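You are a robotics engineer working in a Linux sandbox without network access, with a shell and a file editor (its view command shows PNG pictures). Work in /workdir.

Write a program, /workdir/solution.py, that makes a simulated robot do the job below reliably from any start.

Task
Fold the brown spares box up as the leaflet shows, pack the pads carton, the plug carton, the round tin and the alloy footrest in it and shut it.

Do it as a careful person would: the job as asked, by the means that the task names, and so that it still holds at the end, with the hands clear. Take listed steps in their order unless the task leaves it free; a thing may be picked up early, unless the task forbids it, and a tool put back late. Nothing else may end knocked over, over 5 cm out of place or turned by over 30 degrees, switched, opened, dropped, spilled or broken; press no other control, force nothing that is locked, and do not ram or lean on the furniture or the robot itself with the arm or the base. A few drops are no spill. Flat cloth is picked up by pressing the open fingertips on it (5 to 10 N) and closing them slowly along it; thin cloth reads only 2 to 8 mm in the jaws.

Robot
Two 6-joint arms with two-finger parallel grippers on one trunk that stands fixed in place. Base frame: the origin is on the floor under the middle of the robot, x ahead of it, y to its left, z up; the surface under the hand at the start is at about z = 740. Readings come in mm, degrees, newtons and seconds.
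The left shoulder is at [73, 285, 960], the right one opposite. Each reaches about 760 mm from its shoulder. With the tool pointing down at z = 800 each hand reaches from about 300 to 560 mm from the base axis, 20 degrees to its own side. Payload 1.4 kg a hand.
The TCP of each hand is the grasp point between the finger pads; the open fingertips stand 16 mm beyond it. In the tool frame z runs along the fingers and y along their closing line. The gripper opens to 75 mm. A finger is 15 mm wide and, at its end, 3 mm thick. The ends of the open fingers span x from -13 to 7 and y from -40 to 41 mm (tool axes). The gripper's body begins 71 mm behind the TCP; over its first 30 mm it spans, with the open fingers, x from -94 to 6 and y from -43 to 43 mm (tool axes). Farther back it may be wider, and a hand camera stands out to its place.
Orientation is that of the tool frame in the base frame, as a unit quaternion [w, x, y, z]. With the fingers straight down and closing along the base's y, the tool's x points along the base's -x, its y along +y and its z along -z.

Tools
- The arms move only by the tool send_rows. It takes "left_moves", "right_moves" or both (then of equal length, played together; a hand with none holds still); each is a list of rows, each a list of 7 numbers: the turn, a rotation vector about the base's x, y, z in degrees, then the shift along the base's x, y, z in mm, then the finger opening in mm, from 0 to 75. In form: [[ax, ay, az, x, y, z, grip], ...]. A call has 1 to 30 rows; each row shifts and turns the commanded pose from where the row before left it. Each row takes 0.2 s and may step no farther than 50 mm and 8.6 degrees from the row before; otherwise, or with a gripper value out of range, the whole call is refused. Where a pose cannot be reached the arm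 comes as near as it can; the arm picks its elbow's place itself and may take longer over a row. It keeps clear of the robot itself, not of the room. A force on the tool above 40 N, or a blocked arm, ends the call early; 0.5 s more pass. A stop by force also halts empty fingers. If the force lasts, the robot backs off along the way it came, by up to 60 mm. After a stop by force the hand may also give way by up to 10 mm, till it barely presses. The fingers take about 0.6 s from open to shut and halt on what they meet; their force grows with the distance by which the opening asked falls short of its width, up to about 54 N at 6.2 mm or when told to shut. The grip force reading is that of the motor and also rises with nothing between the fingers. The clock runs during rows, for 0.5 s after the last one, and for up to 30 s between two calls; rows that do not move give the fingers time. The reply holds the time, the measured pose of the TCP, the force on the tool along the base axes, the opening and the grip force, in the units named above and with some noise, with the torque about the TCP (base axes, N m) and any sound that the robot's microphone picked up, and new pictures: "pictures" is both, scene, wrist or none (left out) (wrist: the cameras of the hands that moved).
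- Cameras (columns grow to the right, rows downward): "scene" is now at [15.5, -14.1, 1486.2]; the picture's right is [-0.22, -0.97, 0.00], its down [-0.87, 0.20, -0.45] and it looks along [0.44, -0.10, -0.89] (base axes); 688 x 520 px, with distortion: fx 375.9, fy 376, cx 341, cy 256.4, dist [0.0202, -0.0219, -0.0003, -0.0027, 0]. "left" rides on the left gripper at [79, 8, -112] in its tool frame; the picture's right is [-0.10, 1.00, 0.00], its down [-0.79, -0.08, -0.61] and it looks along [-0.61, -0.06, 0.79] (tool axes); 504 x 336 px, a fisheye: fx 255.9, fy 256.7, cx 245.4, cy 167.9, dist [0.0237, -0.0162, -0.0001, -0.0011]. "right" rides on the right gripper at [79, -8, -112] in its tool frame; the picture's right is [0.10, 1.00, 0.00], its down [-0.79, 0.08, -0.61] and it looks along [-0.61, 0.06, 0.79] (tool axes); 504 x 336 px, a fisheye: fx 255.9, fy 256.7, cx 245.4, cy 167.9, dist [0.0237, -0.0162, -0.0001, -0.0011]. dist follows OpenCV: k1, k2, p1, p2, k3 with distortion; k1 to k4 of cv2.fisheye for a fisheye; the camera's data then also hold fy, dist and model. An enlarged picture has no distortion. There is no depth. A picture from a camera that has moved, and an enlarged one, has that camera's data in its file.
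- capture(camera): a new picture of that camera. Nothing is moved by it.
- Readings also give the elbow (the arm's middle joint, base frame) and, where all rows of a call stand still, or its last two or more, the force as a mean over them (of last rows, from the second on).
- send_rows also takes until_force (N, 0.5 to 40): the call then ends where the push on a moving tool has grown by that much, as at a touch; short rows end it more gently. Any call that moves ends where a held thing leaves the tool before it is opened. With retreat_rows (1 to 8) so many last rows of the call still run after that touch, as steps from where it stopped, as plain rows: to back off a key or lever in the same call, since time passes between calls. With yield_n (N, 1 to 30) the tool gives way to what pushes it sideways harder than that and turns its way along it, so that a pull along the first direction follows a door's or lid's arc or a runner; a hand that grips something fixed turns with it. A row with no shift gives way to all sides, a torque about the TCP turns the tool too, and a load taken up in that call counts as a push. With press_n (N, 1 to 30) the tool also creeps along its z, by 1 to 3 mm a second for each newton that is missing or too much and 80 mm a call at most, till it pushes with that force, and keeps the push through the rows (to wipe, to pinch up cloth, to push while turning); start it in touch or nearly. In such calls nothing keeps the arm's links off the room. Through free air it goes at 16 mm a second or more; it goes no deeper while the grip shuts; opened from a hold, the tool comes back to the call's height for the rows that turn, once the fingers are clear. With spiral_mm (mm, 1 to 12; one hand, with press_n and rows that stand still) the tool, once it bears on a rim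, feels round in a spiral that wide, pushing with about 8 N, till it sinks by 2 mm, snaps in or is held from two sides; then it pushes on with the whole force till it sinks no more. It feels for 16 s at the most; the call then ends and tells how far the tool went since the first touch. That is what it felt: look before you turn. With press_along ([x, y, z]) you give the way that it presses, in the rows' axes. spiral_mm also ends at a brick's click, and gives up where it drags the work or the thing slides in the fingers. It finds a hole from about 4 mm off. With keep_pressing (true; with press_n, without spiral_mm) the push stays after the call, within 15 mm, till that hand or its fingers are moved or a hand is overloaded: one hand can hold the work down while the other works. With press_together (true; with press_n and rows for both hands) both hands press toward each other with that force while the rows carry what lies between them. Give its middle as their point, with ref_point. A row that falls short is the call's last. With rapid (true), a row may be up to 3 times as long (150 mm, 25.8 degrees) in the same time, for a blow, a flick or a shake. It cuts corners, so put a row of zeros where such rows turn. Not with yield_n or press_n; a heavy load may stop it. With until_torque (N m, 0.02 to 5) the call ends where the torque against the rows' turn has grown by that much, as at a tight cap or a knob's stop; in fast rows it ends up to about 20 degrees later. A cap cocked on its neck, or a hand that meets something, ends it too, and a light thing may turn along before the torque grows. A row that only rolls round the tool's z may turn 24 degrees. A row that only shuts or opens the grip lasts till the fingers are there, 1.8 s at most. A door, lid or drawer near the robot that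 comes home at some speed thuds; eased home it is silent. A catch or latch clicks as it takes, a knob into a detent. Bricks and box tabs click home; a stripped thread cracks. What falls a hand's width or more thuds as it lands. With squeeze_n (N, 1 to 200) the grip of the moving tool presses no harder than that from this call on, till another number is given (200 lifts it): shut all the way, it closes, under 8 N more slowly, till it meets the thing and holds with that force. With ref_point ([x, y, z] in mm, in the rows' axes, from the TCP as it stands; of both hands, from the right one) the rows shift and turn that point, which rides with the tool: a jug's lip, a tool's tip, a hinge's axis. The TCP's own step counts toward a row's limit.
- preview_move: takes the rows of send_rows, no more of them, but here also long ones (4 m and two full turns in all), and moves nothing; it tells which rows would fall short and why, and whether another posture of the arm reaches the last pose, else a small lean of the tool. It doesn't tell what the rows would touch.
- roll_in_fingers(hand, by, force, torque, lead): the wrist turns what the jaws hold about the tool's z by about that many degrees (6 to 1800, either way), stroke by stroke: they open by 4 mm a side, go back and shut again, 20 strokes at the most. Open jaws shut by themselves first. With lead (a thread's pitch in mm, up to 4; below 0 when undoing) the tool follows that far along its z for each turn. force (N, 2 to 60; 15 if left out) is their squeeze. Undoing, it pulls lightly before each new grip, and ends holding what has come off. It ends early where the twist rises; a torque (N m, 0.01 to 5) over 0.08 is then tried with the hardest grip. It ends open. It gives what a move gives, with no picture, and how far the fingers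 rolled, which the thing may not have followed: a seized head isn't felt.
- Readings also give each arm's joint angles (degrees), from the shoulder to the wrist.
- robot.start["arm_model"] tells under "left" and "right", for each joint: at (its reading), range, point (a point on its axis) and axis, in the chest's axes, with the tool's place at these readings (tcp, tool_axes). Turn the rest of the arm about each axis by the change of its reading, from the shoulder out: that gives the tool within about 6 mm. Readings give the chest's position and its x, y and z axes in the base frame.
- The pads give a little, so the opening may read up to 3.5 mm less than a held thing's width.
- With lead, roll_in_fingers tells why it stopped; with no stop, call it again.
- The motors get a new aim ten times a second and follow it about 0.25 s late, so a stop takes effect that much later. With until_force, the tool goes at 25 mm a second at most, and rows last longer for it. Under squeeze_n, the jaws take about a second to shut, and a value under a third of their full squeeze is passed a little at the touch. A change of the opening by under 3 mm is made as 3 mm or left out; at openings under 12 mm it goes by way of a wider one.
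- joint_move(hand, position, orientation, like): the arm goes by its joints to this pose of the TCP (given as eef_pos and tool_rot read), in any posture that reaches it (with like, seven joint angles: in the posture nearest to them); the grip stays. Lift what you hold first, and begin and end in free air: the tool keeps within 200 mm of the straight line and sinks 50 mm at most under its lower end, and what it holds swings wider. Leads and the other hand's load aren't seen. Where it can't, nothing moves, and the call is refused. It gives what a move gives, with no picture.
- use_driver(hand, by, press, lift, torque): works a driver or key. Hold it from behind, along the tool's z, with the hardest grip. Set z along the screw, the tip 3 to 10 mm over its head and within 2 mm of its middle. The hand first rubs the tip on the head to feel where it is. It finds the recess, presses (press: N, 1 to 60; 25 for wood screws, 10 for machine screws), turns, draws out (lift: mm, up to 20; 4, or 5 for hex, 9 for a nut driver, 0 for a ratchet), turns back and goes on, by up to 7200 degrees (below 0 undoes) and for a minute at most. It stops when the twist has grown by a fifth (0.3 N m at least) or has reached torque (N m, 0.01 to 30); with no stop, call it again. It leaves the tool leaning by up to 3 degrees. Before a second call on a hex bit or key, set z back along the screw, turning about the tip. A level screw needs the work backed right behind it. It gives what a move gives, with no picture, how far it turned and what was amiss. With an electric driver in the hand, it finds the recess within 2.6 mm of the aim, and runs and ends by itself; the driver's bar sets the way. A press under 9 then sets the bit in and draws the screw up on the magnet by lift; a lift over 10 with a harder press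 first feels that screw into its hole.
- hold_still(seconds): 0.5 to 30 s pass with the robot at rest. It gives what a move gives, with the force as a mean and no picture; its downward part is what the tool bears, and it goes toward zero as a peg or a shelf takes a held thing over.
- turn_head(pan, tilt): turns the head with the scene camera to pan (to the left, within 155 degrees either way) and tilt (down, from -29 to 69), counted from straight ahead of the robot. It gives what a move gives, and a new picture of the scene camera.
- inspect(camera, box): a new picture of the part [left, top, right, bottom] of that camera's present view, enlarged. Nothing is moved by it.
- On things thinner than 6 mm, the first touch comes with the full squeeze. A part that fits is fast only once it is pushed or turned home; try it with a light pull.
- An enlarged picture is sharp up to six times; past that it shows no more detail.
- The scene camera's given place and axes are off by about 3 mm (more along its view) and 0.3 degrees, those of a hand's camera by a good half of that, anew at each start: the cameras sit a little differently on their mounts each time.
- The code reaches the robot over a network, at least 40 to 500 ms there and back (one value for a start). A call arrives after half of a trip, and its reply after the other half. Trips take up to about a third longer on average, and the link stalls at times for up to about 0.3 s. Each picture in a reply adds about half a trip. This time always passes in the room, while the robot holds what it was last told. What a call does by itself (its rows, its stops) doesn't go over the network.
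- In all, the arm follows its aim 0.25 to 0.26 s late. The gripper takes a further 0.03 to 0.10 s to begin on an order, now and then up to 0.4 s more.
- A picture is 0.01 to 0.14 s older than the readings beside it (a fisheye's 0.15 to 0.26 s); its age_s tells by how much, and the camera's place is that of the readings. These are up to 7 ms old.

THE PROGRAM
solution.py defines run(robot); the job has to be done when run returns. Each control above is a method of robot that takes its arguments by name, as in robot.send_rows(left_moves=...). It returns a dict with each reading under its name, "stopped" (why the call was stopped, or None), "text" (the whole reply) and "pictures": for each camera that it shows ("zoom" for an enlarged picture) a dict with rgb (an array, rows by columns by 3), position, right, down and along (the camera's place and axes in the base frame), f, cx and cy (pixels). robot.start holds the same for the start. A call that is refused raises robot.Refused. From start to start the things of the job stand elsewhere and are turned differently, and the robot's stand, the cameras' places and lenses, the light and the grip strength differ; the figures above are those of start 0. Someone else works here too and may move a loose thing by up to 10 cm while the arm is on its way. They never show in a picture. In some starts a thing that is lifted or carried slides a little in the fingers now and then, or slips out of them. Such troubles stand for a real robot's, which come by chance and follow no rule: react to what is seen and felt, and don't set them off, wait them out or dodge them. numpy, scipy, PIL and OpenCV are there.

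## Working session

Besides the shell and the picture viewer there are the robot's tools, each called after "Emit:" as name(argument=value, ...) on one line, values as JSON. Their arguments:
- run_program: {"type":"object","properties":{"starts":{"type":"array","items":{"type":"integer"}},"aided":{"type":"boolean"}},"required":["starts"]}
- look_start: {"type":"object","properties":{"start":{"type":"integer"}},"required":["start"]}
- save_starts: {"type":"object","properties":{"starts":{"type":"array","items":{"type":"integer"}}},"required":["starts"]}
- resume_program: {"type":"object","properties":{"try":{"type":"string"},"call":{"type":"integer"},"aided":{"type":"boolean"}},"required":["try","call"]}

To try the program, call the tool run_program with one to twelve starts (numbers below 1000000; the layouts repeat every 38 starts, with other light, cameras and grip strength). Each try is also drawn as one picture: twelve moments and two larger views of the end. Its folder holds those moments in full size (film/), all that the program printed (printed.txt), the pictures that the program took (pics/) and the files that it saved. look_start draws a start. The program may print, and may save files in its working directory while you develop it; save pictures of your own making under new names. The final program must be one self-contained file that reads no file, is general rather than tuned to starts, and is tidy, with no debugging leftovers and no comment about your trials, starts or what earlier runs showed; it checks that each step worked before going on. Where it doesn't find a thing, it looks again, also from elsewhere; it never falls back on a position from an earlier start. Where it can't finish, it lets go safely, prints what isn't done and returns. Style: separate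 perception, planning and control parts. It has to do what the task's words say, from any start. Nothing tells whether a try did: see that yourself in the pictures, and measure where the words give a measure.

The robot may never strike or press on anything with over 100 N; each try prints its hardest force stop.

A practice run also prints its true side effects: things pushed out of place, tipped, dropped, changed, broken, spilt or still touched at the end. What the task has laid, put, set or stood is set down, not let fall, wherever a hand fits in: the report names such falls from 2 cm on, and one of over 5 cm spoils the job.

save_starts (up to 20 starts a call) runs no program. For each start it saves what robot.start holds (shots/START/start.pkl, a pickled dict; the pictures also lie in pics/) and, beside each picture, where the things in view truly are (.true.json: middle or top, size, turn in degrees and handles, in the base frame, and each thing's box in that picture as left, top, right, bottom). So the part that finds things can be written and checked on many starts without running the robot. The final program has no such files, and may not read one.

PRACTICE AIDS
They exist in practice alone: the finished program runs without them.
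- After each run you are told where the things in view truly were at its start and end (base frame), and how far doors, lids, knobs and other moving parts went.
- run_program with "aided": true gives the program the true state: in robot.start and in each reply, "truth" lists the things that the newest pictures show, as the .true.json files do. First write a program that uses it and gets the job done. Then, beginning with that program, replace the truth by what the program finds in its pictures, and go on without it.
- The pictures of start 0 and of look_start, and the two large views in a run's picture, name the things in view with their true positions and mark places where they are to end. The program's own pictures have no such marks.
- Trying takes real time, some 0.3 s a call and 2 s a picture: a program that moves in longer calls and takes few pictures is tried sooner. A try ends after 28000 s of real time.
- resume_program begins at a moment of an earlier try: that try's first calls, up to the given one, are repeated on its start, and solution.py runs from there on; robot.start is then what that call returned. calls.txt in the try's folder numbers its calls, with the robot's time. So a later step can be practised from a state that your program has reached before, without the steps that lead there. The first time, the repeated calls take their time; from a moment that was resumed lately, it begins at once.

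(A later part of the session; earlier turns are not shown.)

```bash
cd /workdir && cat lib/d_control.py lib/g_hands.py
```

```text
# ======================================================================
# Control: the two arms
# ======================================================================

STIFFNESS = vec(80, 80, 80, 22, 15, 15)
FRICTION_LAG = vec(0.33, 1.1, 0.8, 0.7, 0.55, 0.55)
WRIST_DELAY = vec(0, 0, 0, 0.17, 0.16, 0.13)
LINK_FLEX = 0.11
MOST_GIVE = 12.0
ROW_TIME = 0.2
TIP = vec(1.5, 0, 16)
STAND = (((-44, 0, -60), 232, 930), ((84, 0, -122), 194, 893))


class Failure(Exception):
    """A step cannot be done or did not work."""


class PoseError:
    """Learns how the true tool pose differs from the one read: joint offsets, sag, play, and the seat of base and hand."""

    SPREADS = np.r_[[1.5] * 6, 0.01, 0.08, 0.12, 0.25, 0.4, 0.2, [0.05] * 6, [2.5] * 3, [0.25] * 3, [6.0] * 3,
                    0.4, 0.6, 0.3]
    TYPICAL = np.r_[[0.0] * 6, 0, 0.03, 0.1, 0.35, 0.4, 0, -0.14, -0.03, 0, 0, -0.13, -0.1, [0.0] * 9, 0, -1.1, 0]
    MASSES = ((1, 1, vec(0, 0, 132), 1.5), (2, 2, vec(122, 0, 55), 1.0), (3, 3, vec(50, 0, 20), 0.5),
              (4, 4, vec(0, 0, -40), 0.4), (5, 4, vec(80, 0, -50), 0.7))

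    def __init__(self, kin):
        self.kin = kin
        self.mean, self.cov = self.TYPICAL.copy(), np.diag(self.SPREADS ** 2)

    def gravity(self, q):
        motions, torques = self.kin.links(q), np.zeros(6)
        for link, origin, offset, mass in self.MASSES:
            centre = apply(motions[link], self.kin.points[origin] + offset)
            for j in range(link + 1):
                axis, arm = motions[j][:3, :3] @ self.kin.axes[j], centre - apply(motions[j], self.kin.points[j])
                torques[j] += (axis[1] * arm[0] - axis[0] * arm[1]) * 9.81e-3 * mass
        return torques

    def basis(self, q, heading):
        jac, tool = self.kin.jacobian(q), self.kin.forward(q)
        swing = np.radians(np.cross(np.eye(3), tool[:3, 3] - self.kin.base)).T
        return np.c_[jac, jac * self.gravity(q), jac * heading, np.kron(np.eye(2), tool[:3, :3]),
                     np.block([[np.eye(3), swing], [np.zeros((3, 3)), np.eye(3)]])]

    def true_pose(self, q, heading):
        """The joints' share of the error is applied exactly, the seats' share to first order."""
        m = self.mean
        tool = self.kin.forward(q + m[:6] + m[6:12] * self.gravity(q) + m[12:18] * heading)
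        return frame(pos=m[24:27]) @ about(self.kin.base, m[27:30], 1.0) @ tool @ frame(turn(m[21:24]), m[18:21])

    def spreads(self, q):
        basis = self.basis(q, np.zeros(6))
        variance = np.diag(basis @ self.cov @ basis.T)
        return np.sqrt(variance[:3].max()) + 1.0, np.sqrt(variance[3:].max()) + 0.3

    def learn(self, q, heading, seen, cov, centre, doubt):
        """seen: the tool's pose as a picture of the box gives it; doubt: covariance of the box's x, y and yaw.
        Returns the box's share of the miss and the doubt that is left, or None if the miss is past belief."""
        expected, size = self.true_pose(q, heading), len(self.mean)
        miss = np.r_[seen[:3, 3] - expected[:3, 3], rotvec(seen[:3, :3] @ expected[:3, :3].T)]
        swing = np.r_[np.radians(np.cross(Z, seen[:3, 3] - centre)), Z]
        basis = np.c_[self.basis(q, heading), -np.eye(6)[:, :2], -swing]
        prior = block_diag(self.cov, doubt)
        noise = cov + np.diag([0.6 ** 2] * 3 + [0.12 ** 2] * 3)
        weight = np.linalg.inv(basis @ prior @ basis.T + noise)
        gain = prior @ basis.T @ weight
        step, left = gain @ miss, prior - gain @ basis @ prior
        LAST["chi"] = miss @ weight @ miss, (step[size:] / np.sqrt(np.diag(doubt) + 1e-6)).round(1)  # dev
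        if np.linalg.norm(step[size:size + 2]) > 5 + 3 * np.sqrt(doubt[0, 0]):
            return None
        self.mean, self.cov = self.mean + step[:size], left[:size, :size]
        return step[size:], left[size:, size:]


def read_pose(reply, name):
    w, x, y, z = reply[name + "_tool_rot"]
    return frame(Rotation.from_quat([x, y, z, w]).as_matrix(), reply[name + "_eef_pos"])


class Arm:
    """One arm's state: what it was told (aim), what it is meant to reach (goal) and where it truly is (pose)."""

    def __init__(self, name, start):
        self.name, self.side = name, 1 if name == "left" else -1
        self.kin = Kinematics(start["arm_model"][name], vec(*start["chest position"]))
        self.error = PoseError(self.kin)
        self.mount = inverse(read_pose(start, name)) @ View(start["pictures"][name]).given
        self.heading, self.trim = np.zeros((2, 6))
        self.stand_room = 8.0
        self.q = self.kin.solve(read_pose(start, name))[0]
        self.read(start)
        self.grip = float(np.clip(self.opening, 0, 75))
        self.forget_aim()

    def read(self, reply):
        q = self.kin.solve(read_pose(reply, self.name))[0]
        self.heading = np.clip(self.heading + (q - self.q) / 0.4, -1, 1)
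        self.q, self.opening = q, reply[self.name + "_opening"]
        self.force, self.squeeze = vec(*reply[self.name + "_ft_force"]), reply[self.name + "_finger_force"]
        if self.name + "_joint angles" in reply:
            self.posture = list(reply[self.name + "_joint angles"])

    def forget_aim(self):
        """After a stop the robot holds the pose that it has reached."""
        self.aim, self.goal_q, self.goal = self.kin.forward(self.q), self.q, self.pose
        self.lead, self.push = np.zeros((2, 6))

    @property
    def pose(self):
        return self.error.true_pose(self.q, self.heading)

    def point(self, at):
        """Where a point of the tool truly is, with the links bent by the present push."""
        return apply(self.error.true_pose(self.q - LINK_FLEX * self.give(self.q, self.push), self.heading), at)

    def joints_for(self, pose):
        """The readings at which the tool truly has this pose."""
        wanted = pose
        for _ in range(3):
            q, margin = self.kin.solve(wanted)
            wanted = pose @ inverse(self.error.true_pose(q, np.zeros(6))) @ self.kin.forward(q)
        return self.kin.solve(wanted)

    def margin(self, pose, room=0.0):
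        """Above 0 if the arm reaches the pose without meeting a joint's limit, and with this room to the robot's stand."""
        q, margin = self.joints_for(pose)
        for point, front, top in STAND:
            x, _, z = apply(self.kin.forward(q), point)
            margin = min(margin, (max(x - front, z - top) - room) / 2)
        return margin

    def hulls(self, pose, opening):
        """Hand and arm as convex point sets, with the tool at this pose."""
        return [apply(pose, part) for part in hand_parts(opening)] + arm_parts(self.kin, self.kin.solve(pose)[0])

    def give(self, q, push):
        """By how many degrees the joints yield while the tool exerts this force (N) and torque (N m)."""
        jac = self.kin.jacobian(q)
        give = np.degrees((np.degrees(jac[:3].T @ push[:3]) / 1000 + jac[3:].T @ push[3:]) / STIFFNESS)
        return give / max(1.0, np.abs(give).max() / MOST_GIVE)

    def shortfall(self, play=2.0):
        """By how far the fingertips fall short of their goal, and the further push that would make up for it."""
        short = apply(self.goal, TIP) - self.point(TIP)
        lever = self.goal[:3, :3] @ TIP
        jac = self.kin.jacobian(self.q)
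        swing = np.degrees(jac[:3]) + np.cross(jac[3:].T, lever).T
        force = np.linalg.solve(swing / STIFFNESS @ swing.T / 1000, short - np.clip(short, -play, play))
        return np.linalg.norm(short), np.r_[force, np.cross(lever, force) / 1000]

    def sample(self, steps, speed):
        """Joint angles, opening and push for each row along straight legs between the waypoints."""
        samples, pose, grip, push = [], self.goal, self.grip, self.push
        for step in steps:
            shift, angle = distance(pose, step.pose)
            target = grip if step.grip is None else step.grip
            count = int(np.ceil(max(shift / (ROW_TIME * speed), angle / min(6.0, 0.06 * speed), abs(target - grip) / 25,
                                    np.linalg.norm((step.push - push)[:3]) / 4, step.wait / ROW_TIME, 0.5) - 1e-6))
            for share in np.arange(1, count + 1) / count:
                q, margin = self.joints_for(blend(pose, step.pose, share))
                if margin < -1:
                    raise Failure("the %s arm cannot reach %s" % (self.name, np.round(step.pose[:3, 3])))
                samples.append((q, grip + (target - grip) * share, push + (step.push - push) * share))
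            pose, grip, push = step.pose, target, step.push
        return samples

    def swing(self, poses, grip, speed):
        """Samples that go from pose to pose by the joints."""
        samples, q = [], self.goal_q
        for pose in poses:
            target, margin = self.joints_for(pose)
            if margin < -1:
                raise Failure("the %s arm cannot reach %s" % (self.name, np.round(pose[:3, 3])))
            shift, angle = distance(self.kin.forward(q), self.kin.forward(target))
            count = int(max(shift / (ROW_TIME * speed), angle / 7, np.abs(target - q).max() / 7)) + 1
            samples += [(q + (target - q) * share, grip, np.zeros(6)) for share in np.arange(1, count + 1) / count]
            q = target
        return samples

    def rows(self, samples):
        """The samples as rows, led ahead by the friction's lag, the wrist's delay and the yield under the push."""
        rows, samples = [], samples + samples[-1:]
        for n, (q, self.grip, self.push) in enumerate(samples):
            rate = (samples[min(n + 1, len(samples) - 1)][0] - self.goal_q) / (2 * ROW_TIME)
            self.lead = np.clip(self.lead + (q - self.goal_q) / 0.15, -1, 1)
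            self.goal_q = q
            command = q + FRICTION_LAG * self.lead + WRIST_DELAY * rate + self.trim
            command += (1 + LINK_FLEX) * self.give(q, self.push)
            aim = self.kin.forward(np.clip(command, *self.kin.limits.T))
            row = np.r_[rotvec(aim[:3, :3] @ self.aim[:3, :3].T), aim[:3, 3] - self.aim[:3, 3]]
            row /= max(1.0, np.linalg.norm(row[:3]) / 8.55, np.linalg.norm(row[3:]) / 49.5)
            self.aim = frame(turn(row[:3]) @ self.aim[:3, :3], self.aim[:3, 3] + row[3:])
            rows.append([*map(float, row), float(np.clip(self.grip, 0, 75))])
        self.goal = self.error.true_pose(self.goal_q, np.zeros(6))
        return rows


class Step:
    """A waypoint: true tool pose, finger opening (None: unchanged), the force that the tool's point at pushes with
    (or force and torque about the TCP), and the least time for the leg."""

    def __init__(self, pose, grip=None, push=(0, 0, 0), at=(0, 0, 16), wait=0.0):
        self.pose, self.grip, self.wait = pose, grip, wait
        self.push = push if len(push) == 6 else np.r_[push, np.cross(pose[:3, :3] @ at, push) / 1000]


class Rig:
    """Sends paths to the robot and keeps both arms' state."""

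    def __init__(self, robot):
        self.robot = robot
        self.left, self.right = Arm("left", robot.start), Arm("right", robot.start)
        self.arms = (self.left, self.right)
        self.reply, self.heard = robot.start, ""

    def other(self, arm):
        return self.right if arm is self.left else self.left

    def take(self, reply):
        self.reply = reply
        self.heard += "".join(line for line in reply.get("text", "").splitlines() if line.startswith("heard"))
        for arm in self.arms:
            if arm.name + "_eef_pos" in reply:
                arm.read(reply)
        return reply

    def move(self, arm, *steps, **options):
        return self.move_both({arm: steps}, **options)

    def move_both(self, paths, speed=150.0, free=False, **options):
        """Follow the waypoints at speed mm a second; free: they end in free air, where the miss trims the joints.
        Returns why the robot stopped early, or None."""
        return self.play({arm: arm.sample([s if isinstance(s, Step) else Step(s) for s in steps], speed)
                          for arm, steps in paths.items()}, free, **options)

    def insist(self, arm, step, **options):
        """Card that shifts in the jaws stops a call: go on to the waypoint all the same."""
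        for _ in range(3):
            stop = self.move(arm, step, **options)
            if "left the tool" not in (stop or ""):
                return stop
        return None

    def follow(self, arm, steps, speed=80.0, within=5.5, most=8.0):
        """Go from waypoint to waypoint against a load that is not well known: push on by what the arm falls short."""
        extra = np.zeros(6)
        for step in steps:
            for _ in range(2):
                stop = self.insist(arm, Step(step.pose, step.grip, step.push + extra, wait=step.wait), speed=speed)
                tell(self, "  follow %s" % extra[:3].round(), arm, self.ref)  # dev
                if stop:
                    return stop
                short, push = arm.shortfall()
                extra = 0.8 * extra + 0.8 * push
                extra /= max(1.0, np.linalg.norm(extra[:3]) / most)
                if short < within:
                    break
            if short > 3 * within:
                return "blocked"
        return None

    ref = None  # dev

    def play(self, plans, free=False, **options):
        length = max(len(samples) for samples in plans.values())
        for part in np.array_split(np.arange(length), int(np.ceil(length / 29))):
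            moves = {arm.name + "_moves": arm.rows([samples[min(n, len(samples) - 1)] for n in part])
                     for arm, samples in plans.items()}
            reply = self.take(self.robot.send_rows(**moves, **options))
            if reply["stopped"]:
                for arm in self.arms:
                    arm.forget_aim()
                return reply["stopped"]
            if "out of reach" in reply["text"]:
                log("OUT OF REACH", [v for k, v in reply.items() if "out of reach" in k])  # dev
                for arm in plans:
                    arm.stand_room = min(16.0, arm.stand_room + 4)
                return self.hold_measured(plans)
        for arm in plans if free else ():
            arm.trim = np.clip(arm.trim + 0.3 * np.clip(arm.goal_q - arm.q, -0.8, 0.8), -1.0, 1.0)
        return None

    def hold_measured(self, arms, rise=15.0):
        """After a call that fell short the aim is not known: set it anew a little above the present pose."""
        for arm in arms:
            pose = frame(pos=Z * rise) @ arm.kin.forward(arm.q)
            x, y, z, w = Rotation.from_matrix(pose[:3, :3]).as_quat()
            try:
                self.take(self.robot.joint_move(hand=arm.name, position=pose[:3, 3].tolist(), orientation=[w, x, y, z],
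                                                like=arm.posture))
            except self.robot.Refused as refusal:
                log("REFUSED", refusal)  # dev
                pose = arm.kin.forward(arm.q)
            arm.forget_aim()
            arm.aim = pose
        return "out of reach"


# ======================================================================
# The job: moving about, looking and shifting the box
# ======================================================================

PARK = {"left": frame(DOWN, (250, 520, 1000)), "right": frame(DOWN, (250, -480, 1000))}
SURVEY = {"left": ((-20, (0, 15), (20, 120, 110)), (-80, (-90, 30), (-20, 20, 80)),
                   (30, (0, 10), (-40, 200, 80)), (-90, (0, 25), (-120, 60, 70))),
          "right": ((90, (90, 35), (0, -60, 80)), (40, (40, 20), (-30, -80, 110)),
                    (90, (0, 30), (-120, 0, 70)), (0, (60, 25), (-40, -140, 80)))}


class Worker:
    """The robot at the bench: what all steps of the job share."""

    def __init__(self, robot):
        self.rig = Rig(robot)
        self.eyes = Eyes(self.rig)
        self.left, self.right = self.rig.arms
        self.holder, self.bench, self.leaflet, self.things, self.done = None, None, [], {}, set()

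    @property
    def box(self):
        return self.eyes.box

    def others(self, name):
        return [thing for key, thing in self.things.items() if key != name]

    def obstacles(self, arm, without=None):
        other = self.rig.other(arm)
        return (other.hulls(other.pose, other.opening) + self.leaflet + [thing.hull() for thing in self.others(without)]
                + (self.box.slabs() if self.box else []))

    def travel(self, arm, pose, grip=None, speed=200.0):
        samples = free_way(arm, pose, arm.grip if grip is None else grip, self.obstacles(arm), speed)
        if self.rig.play({arm: samples}, free=True):
            raise Failure("the %s arm was stopped on its way" % arm.name)

    def park(self, *arms):
        for arm in arms or self.rig.arms:
            if distance(arm.goal, PARK[arm.name])[0] > 30:
                self.travel(arm, PARK[arm.name])

    def review(self, **folds):
        """Take the hands out of the view and find the box anew. Returns whether it is as it should be."""
        self.park()
        good = self.eyes.review(**folds)
        seen(self.eyes, None, good, folds)  # dev
        return good

    def look(self, arm, **folds):
        """Look at the box from where the hand is; if it isn't where it should be, find it and look again."""
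        self.eyes.touched(5.0, 1.5)
        good = self.eyes.look(arm, **folds)
        seen(self.eyes, arm, good, folds)  # dev
        if self.holder and not good and self.eyes.fit.support < 0.4:
            raise Failure("the box is not where the hand holds it")
        if good or self.holder:
            return
        stance, grip = inverse(self.box.pose) @ arm.goal, arm.grip
        if not (self.review(**folds) or self.review(**self.eyes.doubtful(folds))):
            raise Failure("the box is not seen clearly")
        if arm.margin(self.box.pose @ stance) > 0:
            self.travel(arm, self.box.pose @ stance, grip)
            good = self.eyes.look(arm, **folds)
            seen(self.eyes, arm, good, folds)  # dev

    def take_stock(self):
        """Find the flat blank, the bench's edges and the leaflet."""
        self.rig.move_both({arm: [PARK[arm.name]] for arm in self.rig.arms}, speed=220)
        for pan, tilt in ((12, 62), (-10, 62), (35, 58)):
            view = self.eyes.scene(self.rig.take(self.rig.robot.turn_head(pan=pan, tilt=tilt)))
            box, share = find_box(view, Box(400, 100, 0), np.arange(-180, 180, 2.0))
            if share > 0.4 and self.eyes.level_on(box):
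                self.bench, self.leaflet = find_bench(view), find_leaflet(view)
                log("bench", self.bench, "leaflet", self.leaflet and self.leaflet[0][:2, :2].round().tolist())  # dev
                return
        raise Failure("the flat blank is not to be seen")

    def survey(self, arm, views=4):
        """Learn the arm's pose error from several views of the blank."""
        for yaw, lean, tip in SURVEY[arm.name][:views]:
            spot = self.box.pose[:3, 3] + tip
            poses = [hand(yaw, lean, spot + share * (vec(370, 150 * arm.side, spot[2]) - spot)) for share in (0, 0.25, 0.5, 0.7)]
            for pose in [pose for pose in poses if arm.margin(pose) > 2][:1]:
                self.travel(arm, pose)
                good = self.eyes.look(arm)
                seen(self.eyes, arm, good)  # dev
                if not good:
                    self.review()

    def drag(self, spots, goal):
        """Slide the box to the goal under the open fingertips of one hand, or of both, which can turn it.
        spots: for each hand the places on the box where it may stand."""
        stands, shifts = {}, {}
        for arm, places in spots.items():
            options = [(hand(yaw, (yaw, lean), apply(self.box.pose, spot) + Z * lean / 10), apply(goal.pose, spot) - apply(self.box.pose, spot))
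                       for spot in places for lean in (0, 10, 20, 30)[2 * len(spots) - 2:] for yaw in (-60 * arm.side, -35 * arm.side)]
            stands[arm], shifts[arm] = max(options, key=lambda option: min(
                8, *(arm.margin(frame(pos=option[1] * share + Z * height) @ option[0]) for share in (0, 1) for height in (0, 75))))
            self.travel(arm, raised(stands[arm], 75), 75)
        self.rig.move_both({arm: [raised(pose, 8)] for arm, pose in stands.items()}, speed=120)
        self.rig.move_both({arm: [raised(pose, 2), Step(pose, push=-Z * 11, wait=0.8)] for arm, pose in stands.items()}, speed=50)
        first, rest = {arm: arm.point(TIP) for arm in spots}, dict(shifts)
        for _ in range(3):
            paths = {}
            for arm in spots:
                push = 11 * (0.5 * rest[arm] / max(3.0, np.linalg.norm(rest[arm])) - Z)
                before, stands[arm] = stands[arm], frame(pos=rest[arm]) @ stands[arm]
                paths[arm] = [Step(before, push=push), Step(stands[arm], push=push), Step(stands[arm], push=push, wait=0.4)]
            self.rig.move_both(paths, speed=80)
            rest = {arm: (shifts[arm] - arm.point(TIP) + first[arm]) * (1, 1, 0) for arm in spots}
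            tell(self.rig, " drag %s" % np.round(list(rest.values())).tolist())  # dev
            if all(rest[arm] @ unit(shifts[arm]) < 5 for arm in spots):
                break
        ends = {arm: frame(pos=(arm.point(TIP) - apply(pose, TIP)) * (1, 1, 0)) @ pose for arm, pose in stands.items()}
        self.rig.move_both({arm: [Step(end, push=-Z * 8), end, raised(end, 8), raised(end, 75)] for arm, end in ends.items()},
                           speed=120, free=True)
        tell(self.rig, "dragged")  # dev
        x, y, _ = goal.pose[:3, 3] - np.mean(list(rest.values()), axis=0)
        self.eyes.box = goal.changed(x=x, y=y)
        self.eyes.touched(angle=3.0 + len(spots))
        self.look(next(iter(spots)))

    def bring(self, x, y, within=12.0, yaw=None, room=12.0):
        """Shift the box to this place, or as near to it as leaves room to the leaflet; if a yaw is given, turn it to that."""
        for _ in range(8):
            box = self.box
            swing = 0 if yaw is None or abs(y - box["y"]) > 110 else wrap(yaw - box["yaw"])
            goal = box.changed(x=x, y=y, yaw=box["yaw"] + np.clip(swing, -24, 24) * (abs(swing) > 5))
            while clearance(goal.slabs(), self.leaflet, room) < room:
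                goal = goal.changed(x=goal["x"] - 3)
            across = (0, 55, -55, 115, -115) if box["near"] < 20 > box["far"] else (0,)
            if abs(swing) > 5:
                ahead = 110 * (box["front"] > 45)
                self.drag({self.left: [vec(dx, ahead + 115, CARD) for dx in across],
                           self.right: [vec(dx, ahead - 100, CARD) for dx in across]}, goal)
            elif distance(box.pose, goal.pose)[0] > within or clearance(box.slabs(), self.leaflet, room) < room - 8:
                arm = self.left if y + box["y"] > 0 or box["near_back"] > 45 else self.right
                self.park(self.rig.other(arm))
                self.drag({arm: [vec(dx - 10, 215 if box["near_back"] > 45 else 20 * arm.side, CARD) for dx in across[:3]]}, goal)
            else:
                return

    def bear(self, arm, steps, press, along=-Z, **options):
        """Follow the steps while the robot keeps the tool bearing down with press; its aim drifts by that."""
        return self.rig.move(arm, *steps, press_n=float(press), press_along=along.tolist(), **options)

    def hold(self, arm, pose, press):
        """Set the shut fingertips down on the card and keep it pressed to the bench."""
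        self.travel(arm, raised(pose, 25), 0)
        self.rig.move(arm, raised(pose, 8), speed=80)
        self.bear(arm, [Step(pose, push=-Z * force, wait=0.6) for force in (3, press - 8, press - 8)], press,
                  speed=40, keep_pressing=True)
        self.holder = arm
        tell(self.rig, "hold", arm, self.box.pose)  # dev

    def lift_off(self, arm, height=70.0):
        self.rig.hold_measured([arm], 10)
        self.rig.move(arm, raised(arm.pose, height))
        self.holder = None if arm is self.holder else self.holder
```

```bash
cd /workdir && cat lib/e_eyes.py lib/j_job.py exp/common.py exp/full.py; cat tmp/build.sh tmp/c.sh
```

```text
# ======================================================================
# Looking: the cameras, tied to one world frame
# ======================================================================

DOWN = np.diag([-1.0, 1.0, -1.0])


class Eyes:
    """Takes pictures. The world frame is the scene camera's, levelled on the flat blank."""

    def __init__(self, rig):
        self.rig, self.robot = rig, rig.robot
        self.level, self.box, self.doubt = np.eye(4), None, np.zeros((3, 3))
        self.overview, self.known = View(rig.robot.start["pictures"]["scene"]), set()

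    def scene(self, reply=None):
        reply = reply or self.robot.capture(camera="scene")
        TRUTH.update(truth_of(reply))  # dev
        self.overview = View(reply["pictures"]["scene"])
        self.overview.pose = self.level @ self.overview.given
        return self.overview

    def zoom(self, points, margin=8):
        """An enlarged scene picture that holds the points."""
        self.overview.pose = self.level @ self.overview.given
        pixels = self.overview.project(points)
        low = np.maximum(pixels.min(0) - margin, 0)
        high = np.minimum(pixels.max(0) + margin, self.overview.size - 1)
        view = View(self.robot.inspect(camera="scene", box=[int(v) for v in (*low, *high)])["pictures"]["zoom"])
        view.pose = self.level @ view.given
        return view

    def wrist(self, arm):
        reply = self.robot.capture(camera=arm.name)
        TRUTH.update(truth_of(reply))  # dev
        view = View(reply["pictures"][arm.name])
        view.pose = arm.pose @ arm.mount
        return view

    def robot_hulls(self, viewer=None):
        """Convex point sets that cover both arms, without the camera that is looking."""
        hulls = []
        for arm in self.rig.arms:
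            parts = hand_parts(arm.opening)
            hulls += [apply(arm.pose, part) for part in (parts[:3] if arm is viewer else parts)]
            if arm is not viewer:
                hulls += arm_parts(arm.kin, arm.q)
        return hulls

    def blocker(self, viewer=None, margin=4.0):
        hulls = self.robot_hulls(viewer)
        fixed = None if viewer is None else (viewer.pose @ viewer.mount)[:3, 3]

        def blocked(points, eye):
            if fixed is not None:
                points, eye = points + fixed - eye, fixed
            return hidden_by(hulls, points, eye, margin) | (points[:, 0] < PLATE_SHADOW)
        return blocked

    def level_on(self, box):
        """Take the flat blank as the measure of the bench's height and tilt. Returns whether it is seen clearly."""
        view = self.zoom(box_points(box))
        fit = Fit(view, box, dict(x=10, y=10, yaw=3, z=5, roll=0.3, pitch=0.3), blocked=self.blocker()).run(18)
        if fit.support < 0.7:
            return False
        eye, centre = view.pose[:3, 3], fit.box.pose[:3, 3]
        x, y, _ = centre + (centre - eye) * (TABLE_Z - centre[2]) / (centre[2] - eye[2])
        flat = Box(x, y, fit.box["yaw"])
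        self.level = flat.pose @ inverse(fit.box.pose) @ self.level
        self.box, self.overview.pose = flat, self.level @ self.overview.given
        return True

    def touched(self, shift=14.0, angle=3.0):
        """The box may have slid by about this much."""
        self.doubt = np.diag(np.maximum(np.diag(self.doubt), vec(shift, shift, angle) ** 2))

    def expect(self, **folds):
        """Note folds that the work fixes more closely than a picture tells them."""
        self.box = self.box.changed(**folds)
        self.known |= set(folds)

    def adopt(self, box, folds):
        """Take over a fitted box; known folds stay as they are unless they were asked for."""
        self.known -= set(folds)
        self.box = box.changed(**{name: self.box[name] for name in self.known})

    def doubtful(self, folds):
        """These ranges of folds, and a wide one for every other worked crease that is not known."""
        box = self.box
        return {n: folds.get(n, (max(0, box[n] - 24), box[n] + 20)) for n in PANELS
                if n in folds or (box[n] > 5 and n not in self.known)}

    def scan_folds(self, view, folds, blocked):
        """Scan the creases whose angles are in doubt. Returns the Box, and the spreads of its worked creases."""
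        box = self.box
        for name, (low, high) in folds.items():
            box = box.changed(**{name: Fit(view, box, blocked=blocked).scan(name, np.arange(low, high + 1, 2.0))})
        return box, {name: 2.0 for name in PANELS if abs(box[name]) > 1 or name in folds}

    def fit_wrist(self, arm, view, folds):
        box, blocked, pivot = self.box, self.blocker(arm), arm.pose[:3, 3]
        shift, angle = arm.error.spreads(arm.q)
        reach = min(30.0, 8 + 1.2 * shift + 6 * angle)
        slide, swing = self.doubt[0, 0] ** 0.5, self.doubt[2, 2] ** 0.5
        spreads = (2 * np.hypot(shift, slide), 2 * np.hypot(angle, swing))
        skip = [n for name in folds for n in carried(name)]
        view.pose = arm.pose @ arm.mount
        if slide > 3:
            view.pose = inverse(Fit(view, box, blocked=blocked, skip=skip).locate(3 * slide, 3 * swing)) @ view.pose
        if folds:
            view.pose, reach = Fit(view, box, {}, spreads, blocked, pivot, skip).run(reach).camera, 4.0
        return Fit(view, *self.scan_folds(view, folds, blocked), spreads, blocked, pivot).run(reach)

    def look(self, arm, **folds):
        """From one wrist picture, update the box and the arm's pose error. folds: for the creases that have just been
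        worked, the least and greatest likely angle. Returns whether the picture served."""
        view, box = self.wrist(arm), self.box
        for ranges in (folds, self.doubtful(folds)):
            self.fit = fit = self.fit_wrist(arm, view, ranges)
            if fit.support >= 0.7 and fit.count >= 40:
                break
            log("   weak look %.2f n %d" % (fit.support, fit.count))  # dev
        else:
            return False
        learnt = arm.error.learn(arm.q, arm.heading, fit.camera @ inverse(arm.mount), fit.cov[-6:, -6:],
                                 box.pose[:3, 3], self.doubt)
        if learnt is None:
            return False
        (dx, dy, swing), self.doubt = learnt
        self.adopt(fit.box.changed(x=box["x"] + dx, y=box["y"] + dy, yaw=box["yaw"] + swing), folds)
        arm.goal = arm.error.true_pose(arm.goal_q, np.zeros(6))
        return True

    def review(self, **folds):
        """Find the box anew with the head's camera, wherever it has got to. Returns whether it is as the model says."""
        overview = self.scene()
        for swing, step in ((60, 3.0), (4, 1.0)):
            self.box, _ = find_box(overview, self.box, self.box["yaw"] + np.arange(-swing, swing + 0.1, step))
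        view, blocked, free = self.zoom(box_points(self.box), 20), self.blocker(), dict(x=8, y=8, yaw=3)
        self.box = Fit(view, self.box, free, blocked=blocked, skip=[n for name in folds for n in carried(name)]).run(16).box
        box, bent = self.scan_folds(view, folds, blocked)
        self.fit = Fit(view, box, dict(free, **bent), blocked=blocked).run(8)
        self.adopt(self.fit.box, folds)
        self.doubt = np.diag([2.5 ** 2, 2.5 ** 2, 0.8 ** 2])
        return self.fit.support > 0.6

    def find(self, view, kind, x_range, y_range, others):
        """The thing of that kind within the area and clear of the other things, or None."""
        def allowed(xs, ys):
            return np.all([xs > -np.inf] + [np.hypot(xs - o.place[0], ys - o.place[1]) > 25 for o in others], axis=0)
        thing, score = find_thing(view, kind, x_range, y_range, allowed)
        log("   find", kind.name, "%.2f" % score, thing.place[:2].round(), round(thing.yaw))  # dev
        return Thing(kind, *thing.place[:2], thing.yaw, CARD * self.box.holds(thing.place)) if score > 0.37 else None

    def spot(self, arm, thing, others, reach=125):
        """Look for a thing with the wrist camera, round the place where it should be."""
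        x, y, _ = thing.place
        seen = self.find(self.wrist(arm), thing.kind, (x - reach, x + reach), (y - reach, y + reach), others)
        return seen and seen.turned(thing.yaw + (0 if thing.kind.round else wrap(2 * (seen.yaw - thing.yaw)) / 2))


def box_points(box, names=PANELS):
    frames = box.frames()
    return np.concatenate([apply(frames[n], np.c_[PANELS[n].outline, np.zeros(len(PANELS[n].outline))]) for n in names])


# ======================================================================
# The job: its steps in order, each with its check
# ======================================================================

LOCKED = dict(front=90.0, top=90.0, inner=90.0, near=89.0, far=89.0, near_front=90.0, far_front=90.0)
SHUT = dict(back=90.0, lid=90.0, flap=90.0, near_back=90.0, far_back=90.0, near_wing=90.0, far_wing=90.0)


class Job(Folder, Packer):
    """The whole job. Each step can be begun again after a failure."""

    def steps(self):
        """The inner wall's crease is worked first: once the sides stand, the hand has no room for that."""
        return [("find the blank and the things", self.look_round),
                ("clear the bench", self.clear_bench),
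                ("lay the blank out", self.lay_out),
                ("work the inner wall's crease", partial(self.crease, "inner", 0, -X, (368, 150), bend=0, least=32)),
                ("fold the far side up", partial(self.stand_up, "far", 35, (-10, -110), 28, 83.0)),
                ("fold the near side up", partial(self.stand_up, "near", 32, (-10, -110), 15, 81.0)),
                ("turn the ears in", self.fold_ears),
                ("roll the front wall and lock it", self.fold_front),
                ("fold the lid's flap up", partial(self.crease, "flap", 0, -X, (380, -90), bend=25, least=48, room=30)),
                ("fold the lid's far wing up", partial(self.stand_up, "far_wing", 235, (-25, 138), 22, 94.0)),
                ("fold the lid's near wing up", partial(self.stand_up, "near_wing", 235, (-25, 138), 22, 94.0)),
                ("raise the back wall", self.fold_back),
                *[("pack the " + name, partial(self.pack, name)) for name in KINDS],
                ("shut the lid", self.close)]

    def look_round(self):
        self.take_stock()
        self.seek(*KINDS)
        self.survey(self.right)

    def lay_out(self):
        self.park(self.right)
        self.survey(self.left)
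        self.bring(385, 125, 110)
        self.park(self.left)
        self.survey(self.right, 2)
        self.bring(375, 125, 40, yaw=5)

    def fold_ears(self):
        self.seek(*KINDS)
        self.clear_bench()
        self.bring(375, 14, 15, yaw=2)
        self.tuck_ears(self.left, ("near_back", "far_back"), (-10, -105))
        self.tuck_ears(self.right, ("far_front", "near_front"), (-10, 112))

    def fold_front(self):
        if self.box["top"] < 75:
            self.bring(372, 22, 20, yaw=2, room=55)
            if self.box["front"] < 38:
                self.raise_front()
            before = self.box
            self.roll_front()
            self.eyes.expect(**LOCKED)
            if not self.as_expected(20):
                self.eyes.expect(**dict({name: before[name] for name in LOCKED}, front=50.0, top=35.0, inner=68.0))
                self.review(front=(0, 90), top=(0, 60), inner=(30, 90))
                raise Failure("the front wall has not locked")
        self.press_home()

    def fold_back(self):
        self.bring(385, -90, 25)
        if self.box["back"] < 25:
            self.raise_back()
        self.review(back=(0, 70))
        if self.box["back"] < 25:
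            raise Failure("the back wall does not stay up")

    def close(self):
        self.review(back=(10, 80), lid=(0, 70))
        self.travel(self.right, self.box.pose @ hand(0, (90, 50), (0, -120, 110)), 0)
        self.look(self.right)
        before = self.box
        self.shut_lid()
        self.eyes.expect(**SHUT)
        if not self.as_expected(8):
            self.eyes.expect(**dict({name: before[name] for name in SHUT}, back=50.0, lid=45.0))
            raise Failure("the lid does not stay shut")

    def as_expected(self, most):
        """Whether no more than so many square centimetres of card stand out beyond the outline that the box should have."""
        good = self.review()
        log("   overhang %.1f" % overhang(self.eyes.zoom(box_points(self.box), 60), self.box))  # dev
        return good and overhang(self.eyes.zoom(box_points(self.box), 60), self.box) < most

    def let_go(self):
        """Free both hands and take them clear of the work."""
        self.holder = None
        for arm in self.rig.arms:
            if distance(arm.goal, PARK[arm.name])[0] > 30:
                self.rig.hold_measured([arm], 4)
                if arm.opening > 14 and arm.squeeze > 8 and arm.grip < 5:
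                    self.release(arm, False)
                grip = min(75.0, arm.opening + 12) if arm.opening > 1 else 0
                self.rig.move(arm, Step(arm.goal, grip, wait=0.6), raised(arm.goal, max(0.0, TABLE_Z + 90 - arm.point(TIP)[2])),
                              speed=80, squeeze_n=200)
        self.park()

    def attempt(self, step, tries=4):
        """Do a step; after a failure let go, look again and begin it anew. Returns whether it is done."""
        for n in range(tries):
            try:
                if n:
                    self.let_go()
                    if self.box:
                        self.review() or self.review(**self.eyes.doubtful({}))
                step()
                return True
            except (Failure, self.rig.robot.Refused) as trouble:
                print("Trouble:", trouble)
                log("TROUBLE", trouble)  # dev
        return False


def run(robot):
    job = Job(robot)
    steps = job.steps()
    while steps and job.attempt(steps[0][1]):
        steps.pop(0)
    job.attempt(job.let_go)
    print("Not done: " + "; ".join(name for name, _ in steps) if steps else "The box is folded, packed and shut.")


# ---------------------------------------------------------------- development helpers
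import json, time
np.set_printoptions(linewidth=220, suppress=True, precision=1)
LOGF = open('log.txt', 'w')
SHORT = {'left side':'near','right side':'far','left front ear':'near_front','right front ear':'far_front','left back ear':'near_back','right back ear':'far_back','front wall':'front','wall top':'top','inner wall':'inner','back wall':'back','lid':'lid','lid flap':'flap','left lid wing':'near_wing','right lid wing':'far_wing'}
def log(*a):
    LOGF.write(' '.join(str(x) for x in a) + '\n'); LOGF.flush()
ITEMS = {'pads carton': 'pads', 'plug carton': 'plug', 'round tin': 'tin', 'alloy footrest': 'rest'}
def truth_of(reply):
    t = reply.get('truth') or []
    if isinstance(t, dict): t = t.get('things', [])
    out = {}
    for x in t:
        n = x['name']
        if n == 'brown spares box': out['box'] = (*x['centre'], x['yaw'], x['tilt'])
        elif n in ITEMS: out[ITEMS[n]] = (*x['centre'], x['yaw'], x['tilt'])
        elif n[17:] in SHORT: out[SHORT[n[17:]]] = x['now']
    return out
LAST = {}
TRUTH = {}
def tell(rig, tag, arm=None, ref=None, at=(1.5, 0, 16)):
    s = f"[{rig.reply.get('t')}] {tag}"
    if arm is not None and arm.name + '_moment' in rig.reply:
        dq = arm.kin.solve(arm.aim)[0] - arm.q; J = arm.kin.jacobian(arm.q)
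        tau = -(np.degrees(J[:3].T @ arm.force) / 1000 + J[3:].T @ vec(*rig.reply[arm.name + '_moment']))
        with open('joints.txt', 'a') as f: f.write('%-22s dq %s tau %s lead %s trim %s\n' % (tag, dq.round(1), np.array2string(tau, precision=2), arm.lead.round(1), arm.trim.round(1)))
    if arm is not None:
        ref = inverse(ref) if ref is not None else np.eye(4)
        tip = apply(ref @ arm.pose, at)
        s += f" {arm.name[0]} g {arm.opening} gF {rig.reply.get(arm.name + '_finger_force'):.0f} tip {tip.round()} off {(tip - apply(ref @ arm.goal, at)).round()} rot {rotvec(arm.pose[:3, :3] @ arm.goal[:3, :3].T).round()} F {arm.force.round()} lag %.0f/%.0f" % distance(arm.aim, arm.kin.forward(arm.q))
    T = truth_of(rig.reply); TRUTH.update(T)
    new = {k: v for k, v in T.items() if np.abs(np.subtract(v, LAST.get(k, 0))).max() > (2.01 if k in ITEMS.values() else 1.5)}; LAST.update(new)
    text = rig.reply.get('text') or ''
    if rig.reply.get('stopped') or tag.strip()[:4] in ('palm', 'home', 'shut'):
        with open('stops.txt', 'a') as f: f.write(tag + '\n' + text[:2500] + '\n')
    log(s.replace('. ', ' ').replace('.]', ']').replace('  ', ' '), '|', ' '.join(f'{k}={v:.0f}' if np.ndim(v) == 0 else (k if k != 'box' else '') + '(%d %d %d %d %d)' % v for k, v in new.items()), (rig.reply.get('stopped') or '').split(' (the read')[0].split('; the comm')[0].replace('stopped in ', 'STOP ').replace('the force on the tool passed its limit at', 'F').replace('the arm was ', ''))
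def seen(eyes, arm, ok, names=()):
    b = eyes.box; T = TRUTH; t = T.get('box', (0,) * 5)
    log('   look', arm.name[0] if arm else 'HEAD', ok, '#%d' % getattr(eyes.robot, 'calls', 0), 'n', eyes.fit.count, 'sup %.2f' % eyes.fit.support, 'chi %.0f' % LAST.get('chi', (0,))[0], 'box %.0f %.0f %.1f (%d %d %d)' % (b['x'], b['y'], b['yaw'], t[0], t[1], t[3]), ' '.join('%s %.0f(%.0f)' % (k, b[k], T.get(k, 0)) for k in PANELS if k in names or abs(b[k] - T.get(k, b[k])) > 12))

import pickle, base64, io, zlib, os
class Counted:
    def __init__(self, robot, calls=0): self._r, self.calls, self.start, self.Refused = robot, calls, robot.start, robot.Refused
    def __getattr__(self, name):
        f = getattr(self._r, name)
        def g(*a, **k):
            self.calls += 1
            r = f(*a, **k)
            for line in (r.get('text') or '').split('\n'):
                if any(w in line.lower() for w in ('sound', 'click', 'thud', 'heard', 'micro')): log('   SOUND', line[:120])
            return r
        return g
def _flat(o, seen):
    if isinstance(o, Counted): return ('@robot',)
    if type(o).__name__ in ('function', 'Fit'): return None
    if isinstance(o, np.ndarray): return None if o.size > 50000 else o
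    if globals().get(type(o).__name__) is type(o):
        if id(o) in seen: return ('@ref', id(o))
        seen.add(id(o)); return ('@obj', id(o), type(o).__name__, _flat(o.__dict__, seen))
    if isinstance(o, dict): return {k: _flat(v, seen) for k, v in o.items()}
    if isinstance(o, (list, tuple)): return type(o)(_flat(v, seen) for v in o)
    return o
def _unflat(o, seen, robot):
    if isinstance(o, tuple) and o and isinstance(o[0], str) and o[0][:1] == '@':
        if o[0] == '@robot': return robot
        if o[0] == '@ref': return seen[o[1]]
        x = seen[o[1]] = object.__new__(globals()[o[2]]); x.__dict__.update(_unflat(o[3], seen, robot)); return x
    if isinstance(o, dict): return {k: _unflat(v, seen, robot) for k, v in o.items()}
    if isinstance(o, (list, tuple)): return type(o)(_unflat(v, seen, robot) for v in o)
    return o
def checkpoint(name, job):
    robot = job.rig.robot
    open(f'ck_{name}_{robot.calls}.pkl', 'wb').write(pickle.dumps((robot.calls, _flat(job, set())))); log('CHECKPOINT', name, robot.calls)
def restore(robot):
    robot = Counted(robot)
    saved = [pickle.loads(zlib.decompress(base64.b64decode(c))) for c in CK]
    saved = [(calls, _unflat(job, {}, robot)) for calls, job in saved]
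    robot.calls, job = min(saved, key=lambda s: abs(s[1].rig.reply['t'] - robot.start.get('t', s[1].rig.reply['t'])) + np.abs(np.subtract(s[1].rig.reply.get('left_eef_pos', 0), robot.start.get('left_eef_pos', 0))).sum())
    log('restored', robot.calls, job.rig.reply['t'], robot.start.get('t'))
    job.rig.take(robot.capture(camera='scene'))
    for a in job.rig.arms: a.__dict__.setdefault('stand_room', 8.0)
    if not hasattr(job.eyes, 'known'):
        job.eyes.known = set()
        if job.stage >= 12: job.eyes.expect(**LOCKED, near_wing=94.0, far_wing=94.0, near_back=92.0, far_back=92.0, flap=58.0)
    return job
CK = None
def peek(job, cam, point, half=22):
    """zoom of a wrist camera round a world point"""
    v = View(dict(job.rig.robot.start['pictures'][cam.name])) if cam.name in job.rig.robot.start.get('pictures', {}) else None
    c = apply(inverse(cam.pose @ cam.mount), point); r = np.hypot(*c[:2]); t = np.arctan2(r, c[2])
    px = vec(250, 168) + 256 * t * c[:2] / r
    job.rig.robot.inspect(camera=cam.name, box=[int(np.clip(px[0] - 1.5 * half, 0, 503 - 3 * half)), int(np.clip(px[1] - half, 0, 335 - 2 * half)), int(np.clip(px[0] + 1.5 * half, 3 * half, 503)), int(np.clip(px[1] + half, 2 * half, 335))])

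def sync(job, *names):
    T = {}
    for x in job.rig.take(job.rig.robot.capture(camera='scene')).get('truth') or []:
        if x['name'][17:] in SHORT: T[SHORT[x['name'][17:]]] = x['now']
    job.eyes.box = job.box.changed(**{n: T[n] for n in names if n in T}); log('sync', {n: round(T[n]) for n in names if n in T})

def dev_run(robot, last=99):
    import traceback
    job = restore(robot) if CK and robot.start.get("t", 0) > 1 else Job(Counted(robot))
    steps = job.steps()
    while getattr(job, 'stage', 0) < min(last, len(steps)):
        name, step = steps[getattr(job, 'stage', 0)]; log('STEP', name, job.rig.reply.get('t'))
        if not job.attempt(step): log('GAVE UP', name); break
        job.stage = getattr(job, 'stage', 0) + 1; checkpoint(str(job.stage), job)
    job.attempt(job.let_go); tell(job.rig, 'end')
    return job
def run(robot):
    dev_run(robot)
#!/bin/bash
# usage: build.sh experiment.py [checkpoint.pkl ...]
cd /workdir; cat lib/[a-k]_*.py exp/common.py $1 > solution.py
shift
if [ -n "$1" ]; then python3 -c "
import base64,zlib,sys
print('CK =',repr([base64.b64encode(zlib.compress(open(f,'rb').read())).decode() for f in sys.argv[1:]]))" "$@" >> solution.py; fi
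python3 -m py_compile solution.py
#!/bin/bash
# c.sh RUNDIR from to [grep -v]: compact slice of one log
grep -v "${4:-^zzz}" /workdir/runs/$1/log.txt | sed -n "/$2/,/$3/p" | sed -E 's/ lag [0-9]+\/[0-9]+//; s/ miss \[[^]]*\]//; s/ 74[12] / /; s/ +/ /g; s/\[ /[/g; s/\.0\b//g; s/-0\b/0/g; s/ \| *$//; s/ rot \[[^]]*\]//' | cut -c1-170
```

```bash
cd /workdir && for s in 0 3; do echo "=== $s"; tmp/c.sh 057_start$s "STEP turn the ears" "STEP roll\|GAVE" | head -70; done
```

```text
=== 0
STEP turn the ears in 578.2
 find pads carton 0.79 [340. -288.] 90
 find plug carton 0.74 [279. -397.] -91
 find round tin 0.70 [364. -386.] 0
 find alloy footrest 0.69 [280. -302.] 90
[620] drag [[-2, 4, 0], [-16, -9, 0]] | (385 29 5 0) 
[622] drag [[-3, 4, 0], [-1, -7, 0]]
[623.9] drag [[-2, 2, 0], [2, 3, 0]]
[626.3] dragged
 weak look 0.69 n 130
 weak look 0.66 n 121
 look l False #275 n 121 sup 0.66 chi 9 box 375 11 2 (384 28 5) 
 look HEAD True #279 n 285 sup 0.82 chi 9 box 388 30 5 (384 28 5) 
 weak look 0.67 n 135
 weak look 0.69 n 138
 look l False #281 n 138 sup 0.69 chi 9 box 388 30 5 (384 28 5) 
[646.6] drag [[0, 1, 0]] | (374 17 4 0) 
[649] dragged
 look l True #287 n 79 sup 0.77 chi 4 box 378 18 3.9 (374 17 4) 
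[660.3] hold r g 0 gF 41 tip [-15 -101 1] off [-5 4 -2] F [2 -4 23]
 stance (-1, -14) 16
 weak look 0.65 n 73
 look l True #293 n 69 sup 0.78 chi 8 box 379 15 3.8 (374 17 4) 
[668.8] got near_back l g 0 gF 40 tip [-97 122 28] off [-8 3 -6] F [-5 2 2] | (377 17 3 0) near=63 
[670.8] left near_back
 look l True #298 n 70 sup 0.80 chi 14 box 381 17 2.9 (377 17 3) near 81(63) near_back 0(-4)
[676.8] got near_back l g 0 gF 38 tip [-87 119 33] off [2 0 0] F [-1 -1 3]
[678.8] left near_back
 look l True #303 n 69 sup 0.78 chi 12 box 383 16 3.1 (377 17 3) near 81(63) near_back 0(-4)
[684.8] got near_back l g 0 gF 42 tip [-89 119 33] off [0 0 -1] F [-2 1 3]
[686.8] left near_back
TROUBLE the near_back ear does not stay in
 look HEAD True #314 n 297 sup 0.85 chi 12 box 380 19 3.2 (376 17 3) near 81(63)
 find pads carton 0.79 [340. -289.] 90
 find plug carton 0.75 [279. -397.] -91
 find round tin 0.69 [364. -386.] 0
 find alloy footrest 0.68 [280. -302.] 90
[733.8] hold r g 0 gF 41 tip [-14 -99 1] off [-4 6 -2] F [0 -5 23]
 stance (-1, -14) 16
 look l True #321 n 91 sup 0.81 chi 6 box 381 16 3.1 (376 17 3) near 81(63)
[741.4] got near_back l g 0 gF 42 tip [-89 119 32] off [0 0 -1] F [2 2 2]
[743.4] left near_back
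 look l True #326 n 70 sup 0.80 chi 11 box 383 16 3 (376 17 3) near 81(63) near_back 0(-3)
[748.7] got near_back l g 0 gF 39 tip [-89 119 33] off [0 0 -1] F [-2 0 3]
[750.5] left near_back
 look l True #331 n 82 sup 0.81 chi 14 box 382 17 3.1 (376 17 3) near 81(63) near_back 22(-4)
[756.5] got near_back l g 0 gF 38 tip [-85 118 33] off [-2 0 -2] F [-3 -1 2]
[758.2] left near_back
TROUBLE the near_back ear does not stay in
 look HEAD True #342 n 305 sup 0.84 chi 14 box 380 19 3.2 (376 18 3) near 81(63) near_back 22(-4)
 find pads carton 0.79 [340. -289.] 90
 find plug carton 0.74 [279. -397.] -91
 find round tin 0.69 [364. -386.] 0
 find alloy footrest 0.69 [280. -302.] 90
[807.3] hold r g 0 gF 40 tip [-15 -99 1] off [-5 6 -2] F [0 -4 24]
 stance (-1, -14) 17
 look l True #349 n 95 sup 0.82 chi 8 box 380 17 3 (376 18 3) near 81(63) near_back 22(-4)
[814.6] got near_back l g 0 gF 39 tip [-84 118 34] off [-1 1 -1] F [-1 1 2]
[816.6] left near_back
 look l True #354 n 87 sup 0.72 chi 4 box 381 18 3.2 (376 18 3) near 81(63) near_back 12(-4)
[822.6] got near_back l g 0 gF 41 tip [-89 119 33] off [0 0 -1] F [-1 2 2]
[824.4] left near_back
 look l True #359 n 85 sup 0.70 chi 11 box 381 18 2.9 (376 18 3) near 81(63) near_back 60(-4)
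[831.9] got near_back l g 0 gF 41 tip [-62 102 38] off [2 0 1] F [0 1 2]
[833.7] left near_back
TROUBLE the near_back ear does not stay in
 look HEAD True #370 n 309 sup 0.84 chi 11 box 380 20 3.2 (376 18 3) near 81(63) near_back 60(-4)
 find pads carton 0.79 [340. -289.] 90
 find plug carton 0.74 [279. -397.] -91
 find round tin 0.69 [364. -386.] 0
=== 3
STEP turn the ears in 472.1
 find pads carton 0.82 [286. -306.] -60
 find plug carton 0.58 [389. -355.] 80
 find round tin 0.71 [286. -410.] 0
 find alloy footrest 0.61 [451. -296.] 91
[511] drag [[8, -14, 0]] | (372 63 4 0) 
[512.6] drag [[0, -1, 0]] | (380 53 4 0) 
[515] dragged
 look l True #218 n 73 sup 0.83 chi 30 box 385 50 3.9 (380 53 4) far 83(66)
[522.4] drag [[5, -2, 0]] | (368 28 3 0) 
[524.8] dragged
 weak look 0.68 n 69
 weak look 0.67 n 68
 look l False #224 n 68 sup 0.67 chi 30 box 370 16 3.9 (368 28 3) far 83(66)
 look HEAD True #227 n 245 sup 0.70 chi 30 box 369 25 2.8 (368 28 3) far 83(66)
 look l True #229 n 74 sup 0.71 chi 48 box 374 25 2 (368 28 3) far 83(66)
[545.3] hold r g 0 gF 39 tip [-13 -100 5] off [-3 5 2] F [1 -5 23]
 stance (-1, 0) 23
 look l True #235 n 74 sup 0.73 chi 28 box 372 20 2.9 (368 28 3) far 83(66)
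[553.1] got near_back l g 0 gF 39 tip [-92 122 31] off [-3 3 -2] F [0 1 2] | (371 28 1 0) near_back=-1 near=63 
[555.3] left near_back | (367 28 3 0) 
 look l True #240 n 66 sup 0.78 chi 50 box 370 21 3.5 (367 28 3) near 81(64) near_back 0(-1) far 83(66)
[561.3] got near_back l g 0 gF 39 tip [-87 120 32] off [2 1 -1] F [1 1 2]
[563.5] left near_back | (365 29 4 0) 
 look l True #245 n 75 sup 0.70 chi 53 box 366 21 4.2 (365 29 4) near 81(64) near_back 32(-1) far 83(66)
[569.8] got near_back l g 0 gF 39 tip [-77 116 34] off [0 2 -2] F [0 1 2]
[571.8] left near_back
TROUBLE the near_back ear does not stay in
 look HEAD True #256 n 252 sup 0.69 chi 53 box 366 25 4.3 (365 29 4) near 81(64) near_back 32(-1) far 83(66)
 find pads carton 0.82 [286. -306.] -60
 find plug carton 0.59 [389. -355.] 80
 find round tin 0.71 [286. -410.] 0
 find alloy footrest 0.61 [451. -296.] 91
[617.8] hold r g 0 gF 39 tip [-13 -102 5] off [-3 3 2] F [1 -6 24]
 stance (-1, -14) 16
 look l True #263 n 109 sup 0.88 chi 30 box 366 24 4.5 (365 29 4) near 81(64) near_back 32(-1) far 83(66)
[625.3] got near_back l g 0 gF 38 tip [-79 115 34] off [-2 1 -2] F [-2 2 2]
[627.3] left near_back
 look l True #268 n 103 sup 0.89 chi 35 box 367 24 4.6 (365 29 4) near 81(64) near_back 22(-1) far 83(66)
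[633] got near_back l g 0 gF 36 tip [-85 118 34] off [-2 0 0] F [0 -2 2]
[635] left near_back
 weak look 0.67 n 73
 weak look 0.67 n 73
 look l False #273 n 73 sup 0.67 chi 35 box 367 24 4.6 (365 29 4) near 81(64) near_back 22(-1) far 83(66)
[642.7] got near_back l g 0 gF 39 tip [-83 117 34] off [0 0 -1] F [0 0 2]
[644.6] left near_back
TROUBLE the near_back ear does not stay in
 look HEAD True #284 n 248 sup 0.68 chi 35 box 366 26 4.3 (365 29 4) near 81(64) near_back 22(-1) far 83(66)
 find pads carton 0.82 [286. -306.] -60
 find plug carton 0.58 [389. -355.] 80
 find round tin 0.71 [286. -410.] 0
 find alloy footrest 0.61 [451. -296.] 91
[687.6] drag [[3, -5, 0]] | (371 24 4 0) 
[689.3] drag [[0, 0, 0]] | (375 21 4 0) 
[691.7] dragged
 weak look 0.62 n 63
 weak look 0.62 n 63
 look l False #292 n 63 sup 0.62 chi 35 box 375 14 4.3 (375 21 4) near 81(64) near_back 22(-1) far 83(67)
 look HEAD True #295 n 250 sup 0.69 chi 35 box 376 18 4.4 (375 21 4) near 81(64) near_back 22(-1) far 83(67)
 weak look 0.53 n 56
 weak look 0.52 n 55
 look l False #297 n 55 sup 0.52 chi 35 box 376 18 4.4 (375 21 4) near 81(64) near_back 22(-1) far 83(67)
[713.5] hold r g 0 gF 39 tip [-11 -101 5] off [-1 4 2] F [1 -5 22]
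 stance (-1, -14) 16
 look l True #303 n 89 sup 0.76 chi 23 box 376 17 4.8 (375 21 4) near 81(64) near_back 22(-1) far 83(67)
[720.9] got near_back l g 0 gF 34 tip [-83 118 33] off [0 1 -2] F [-1 2 3]
[722.9] left near_back
 look l True #308 n 69 sup 0.77 chi 20 box 383 17 4.5 (375 21 4) near 81(64) near_back 0(-1) far 83(67)
[729.2] got near_back l g 0 gF 39 tip [-89 119 33] off [0 0 -1] F [0 1 3]
[731.1] left near_back
```

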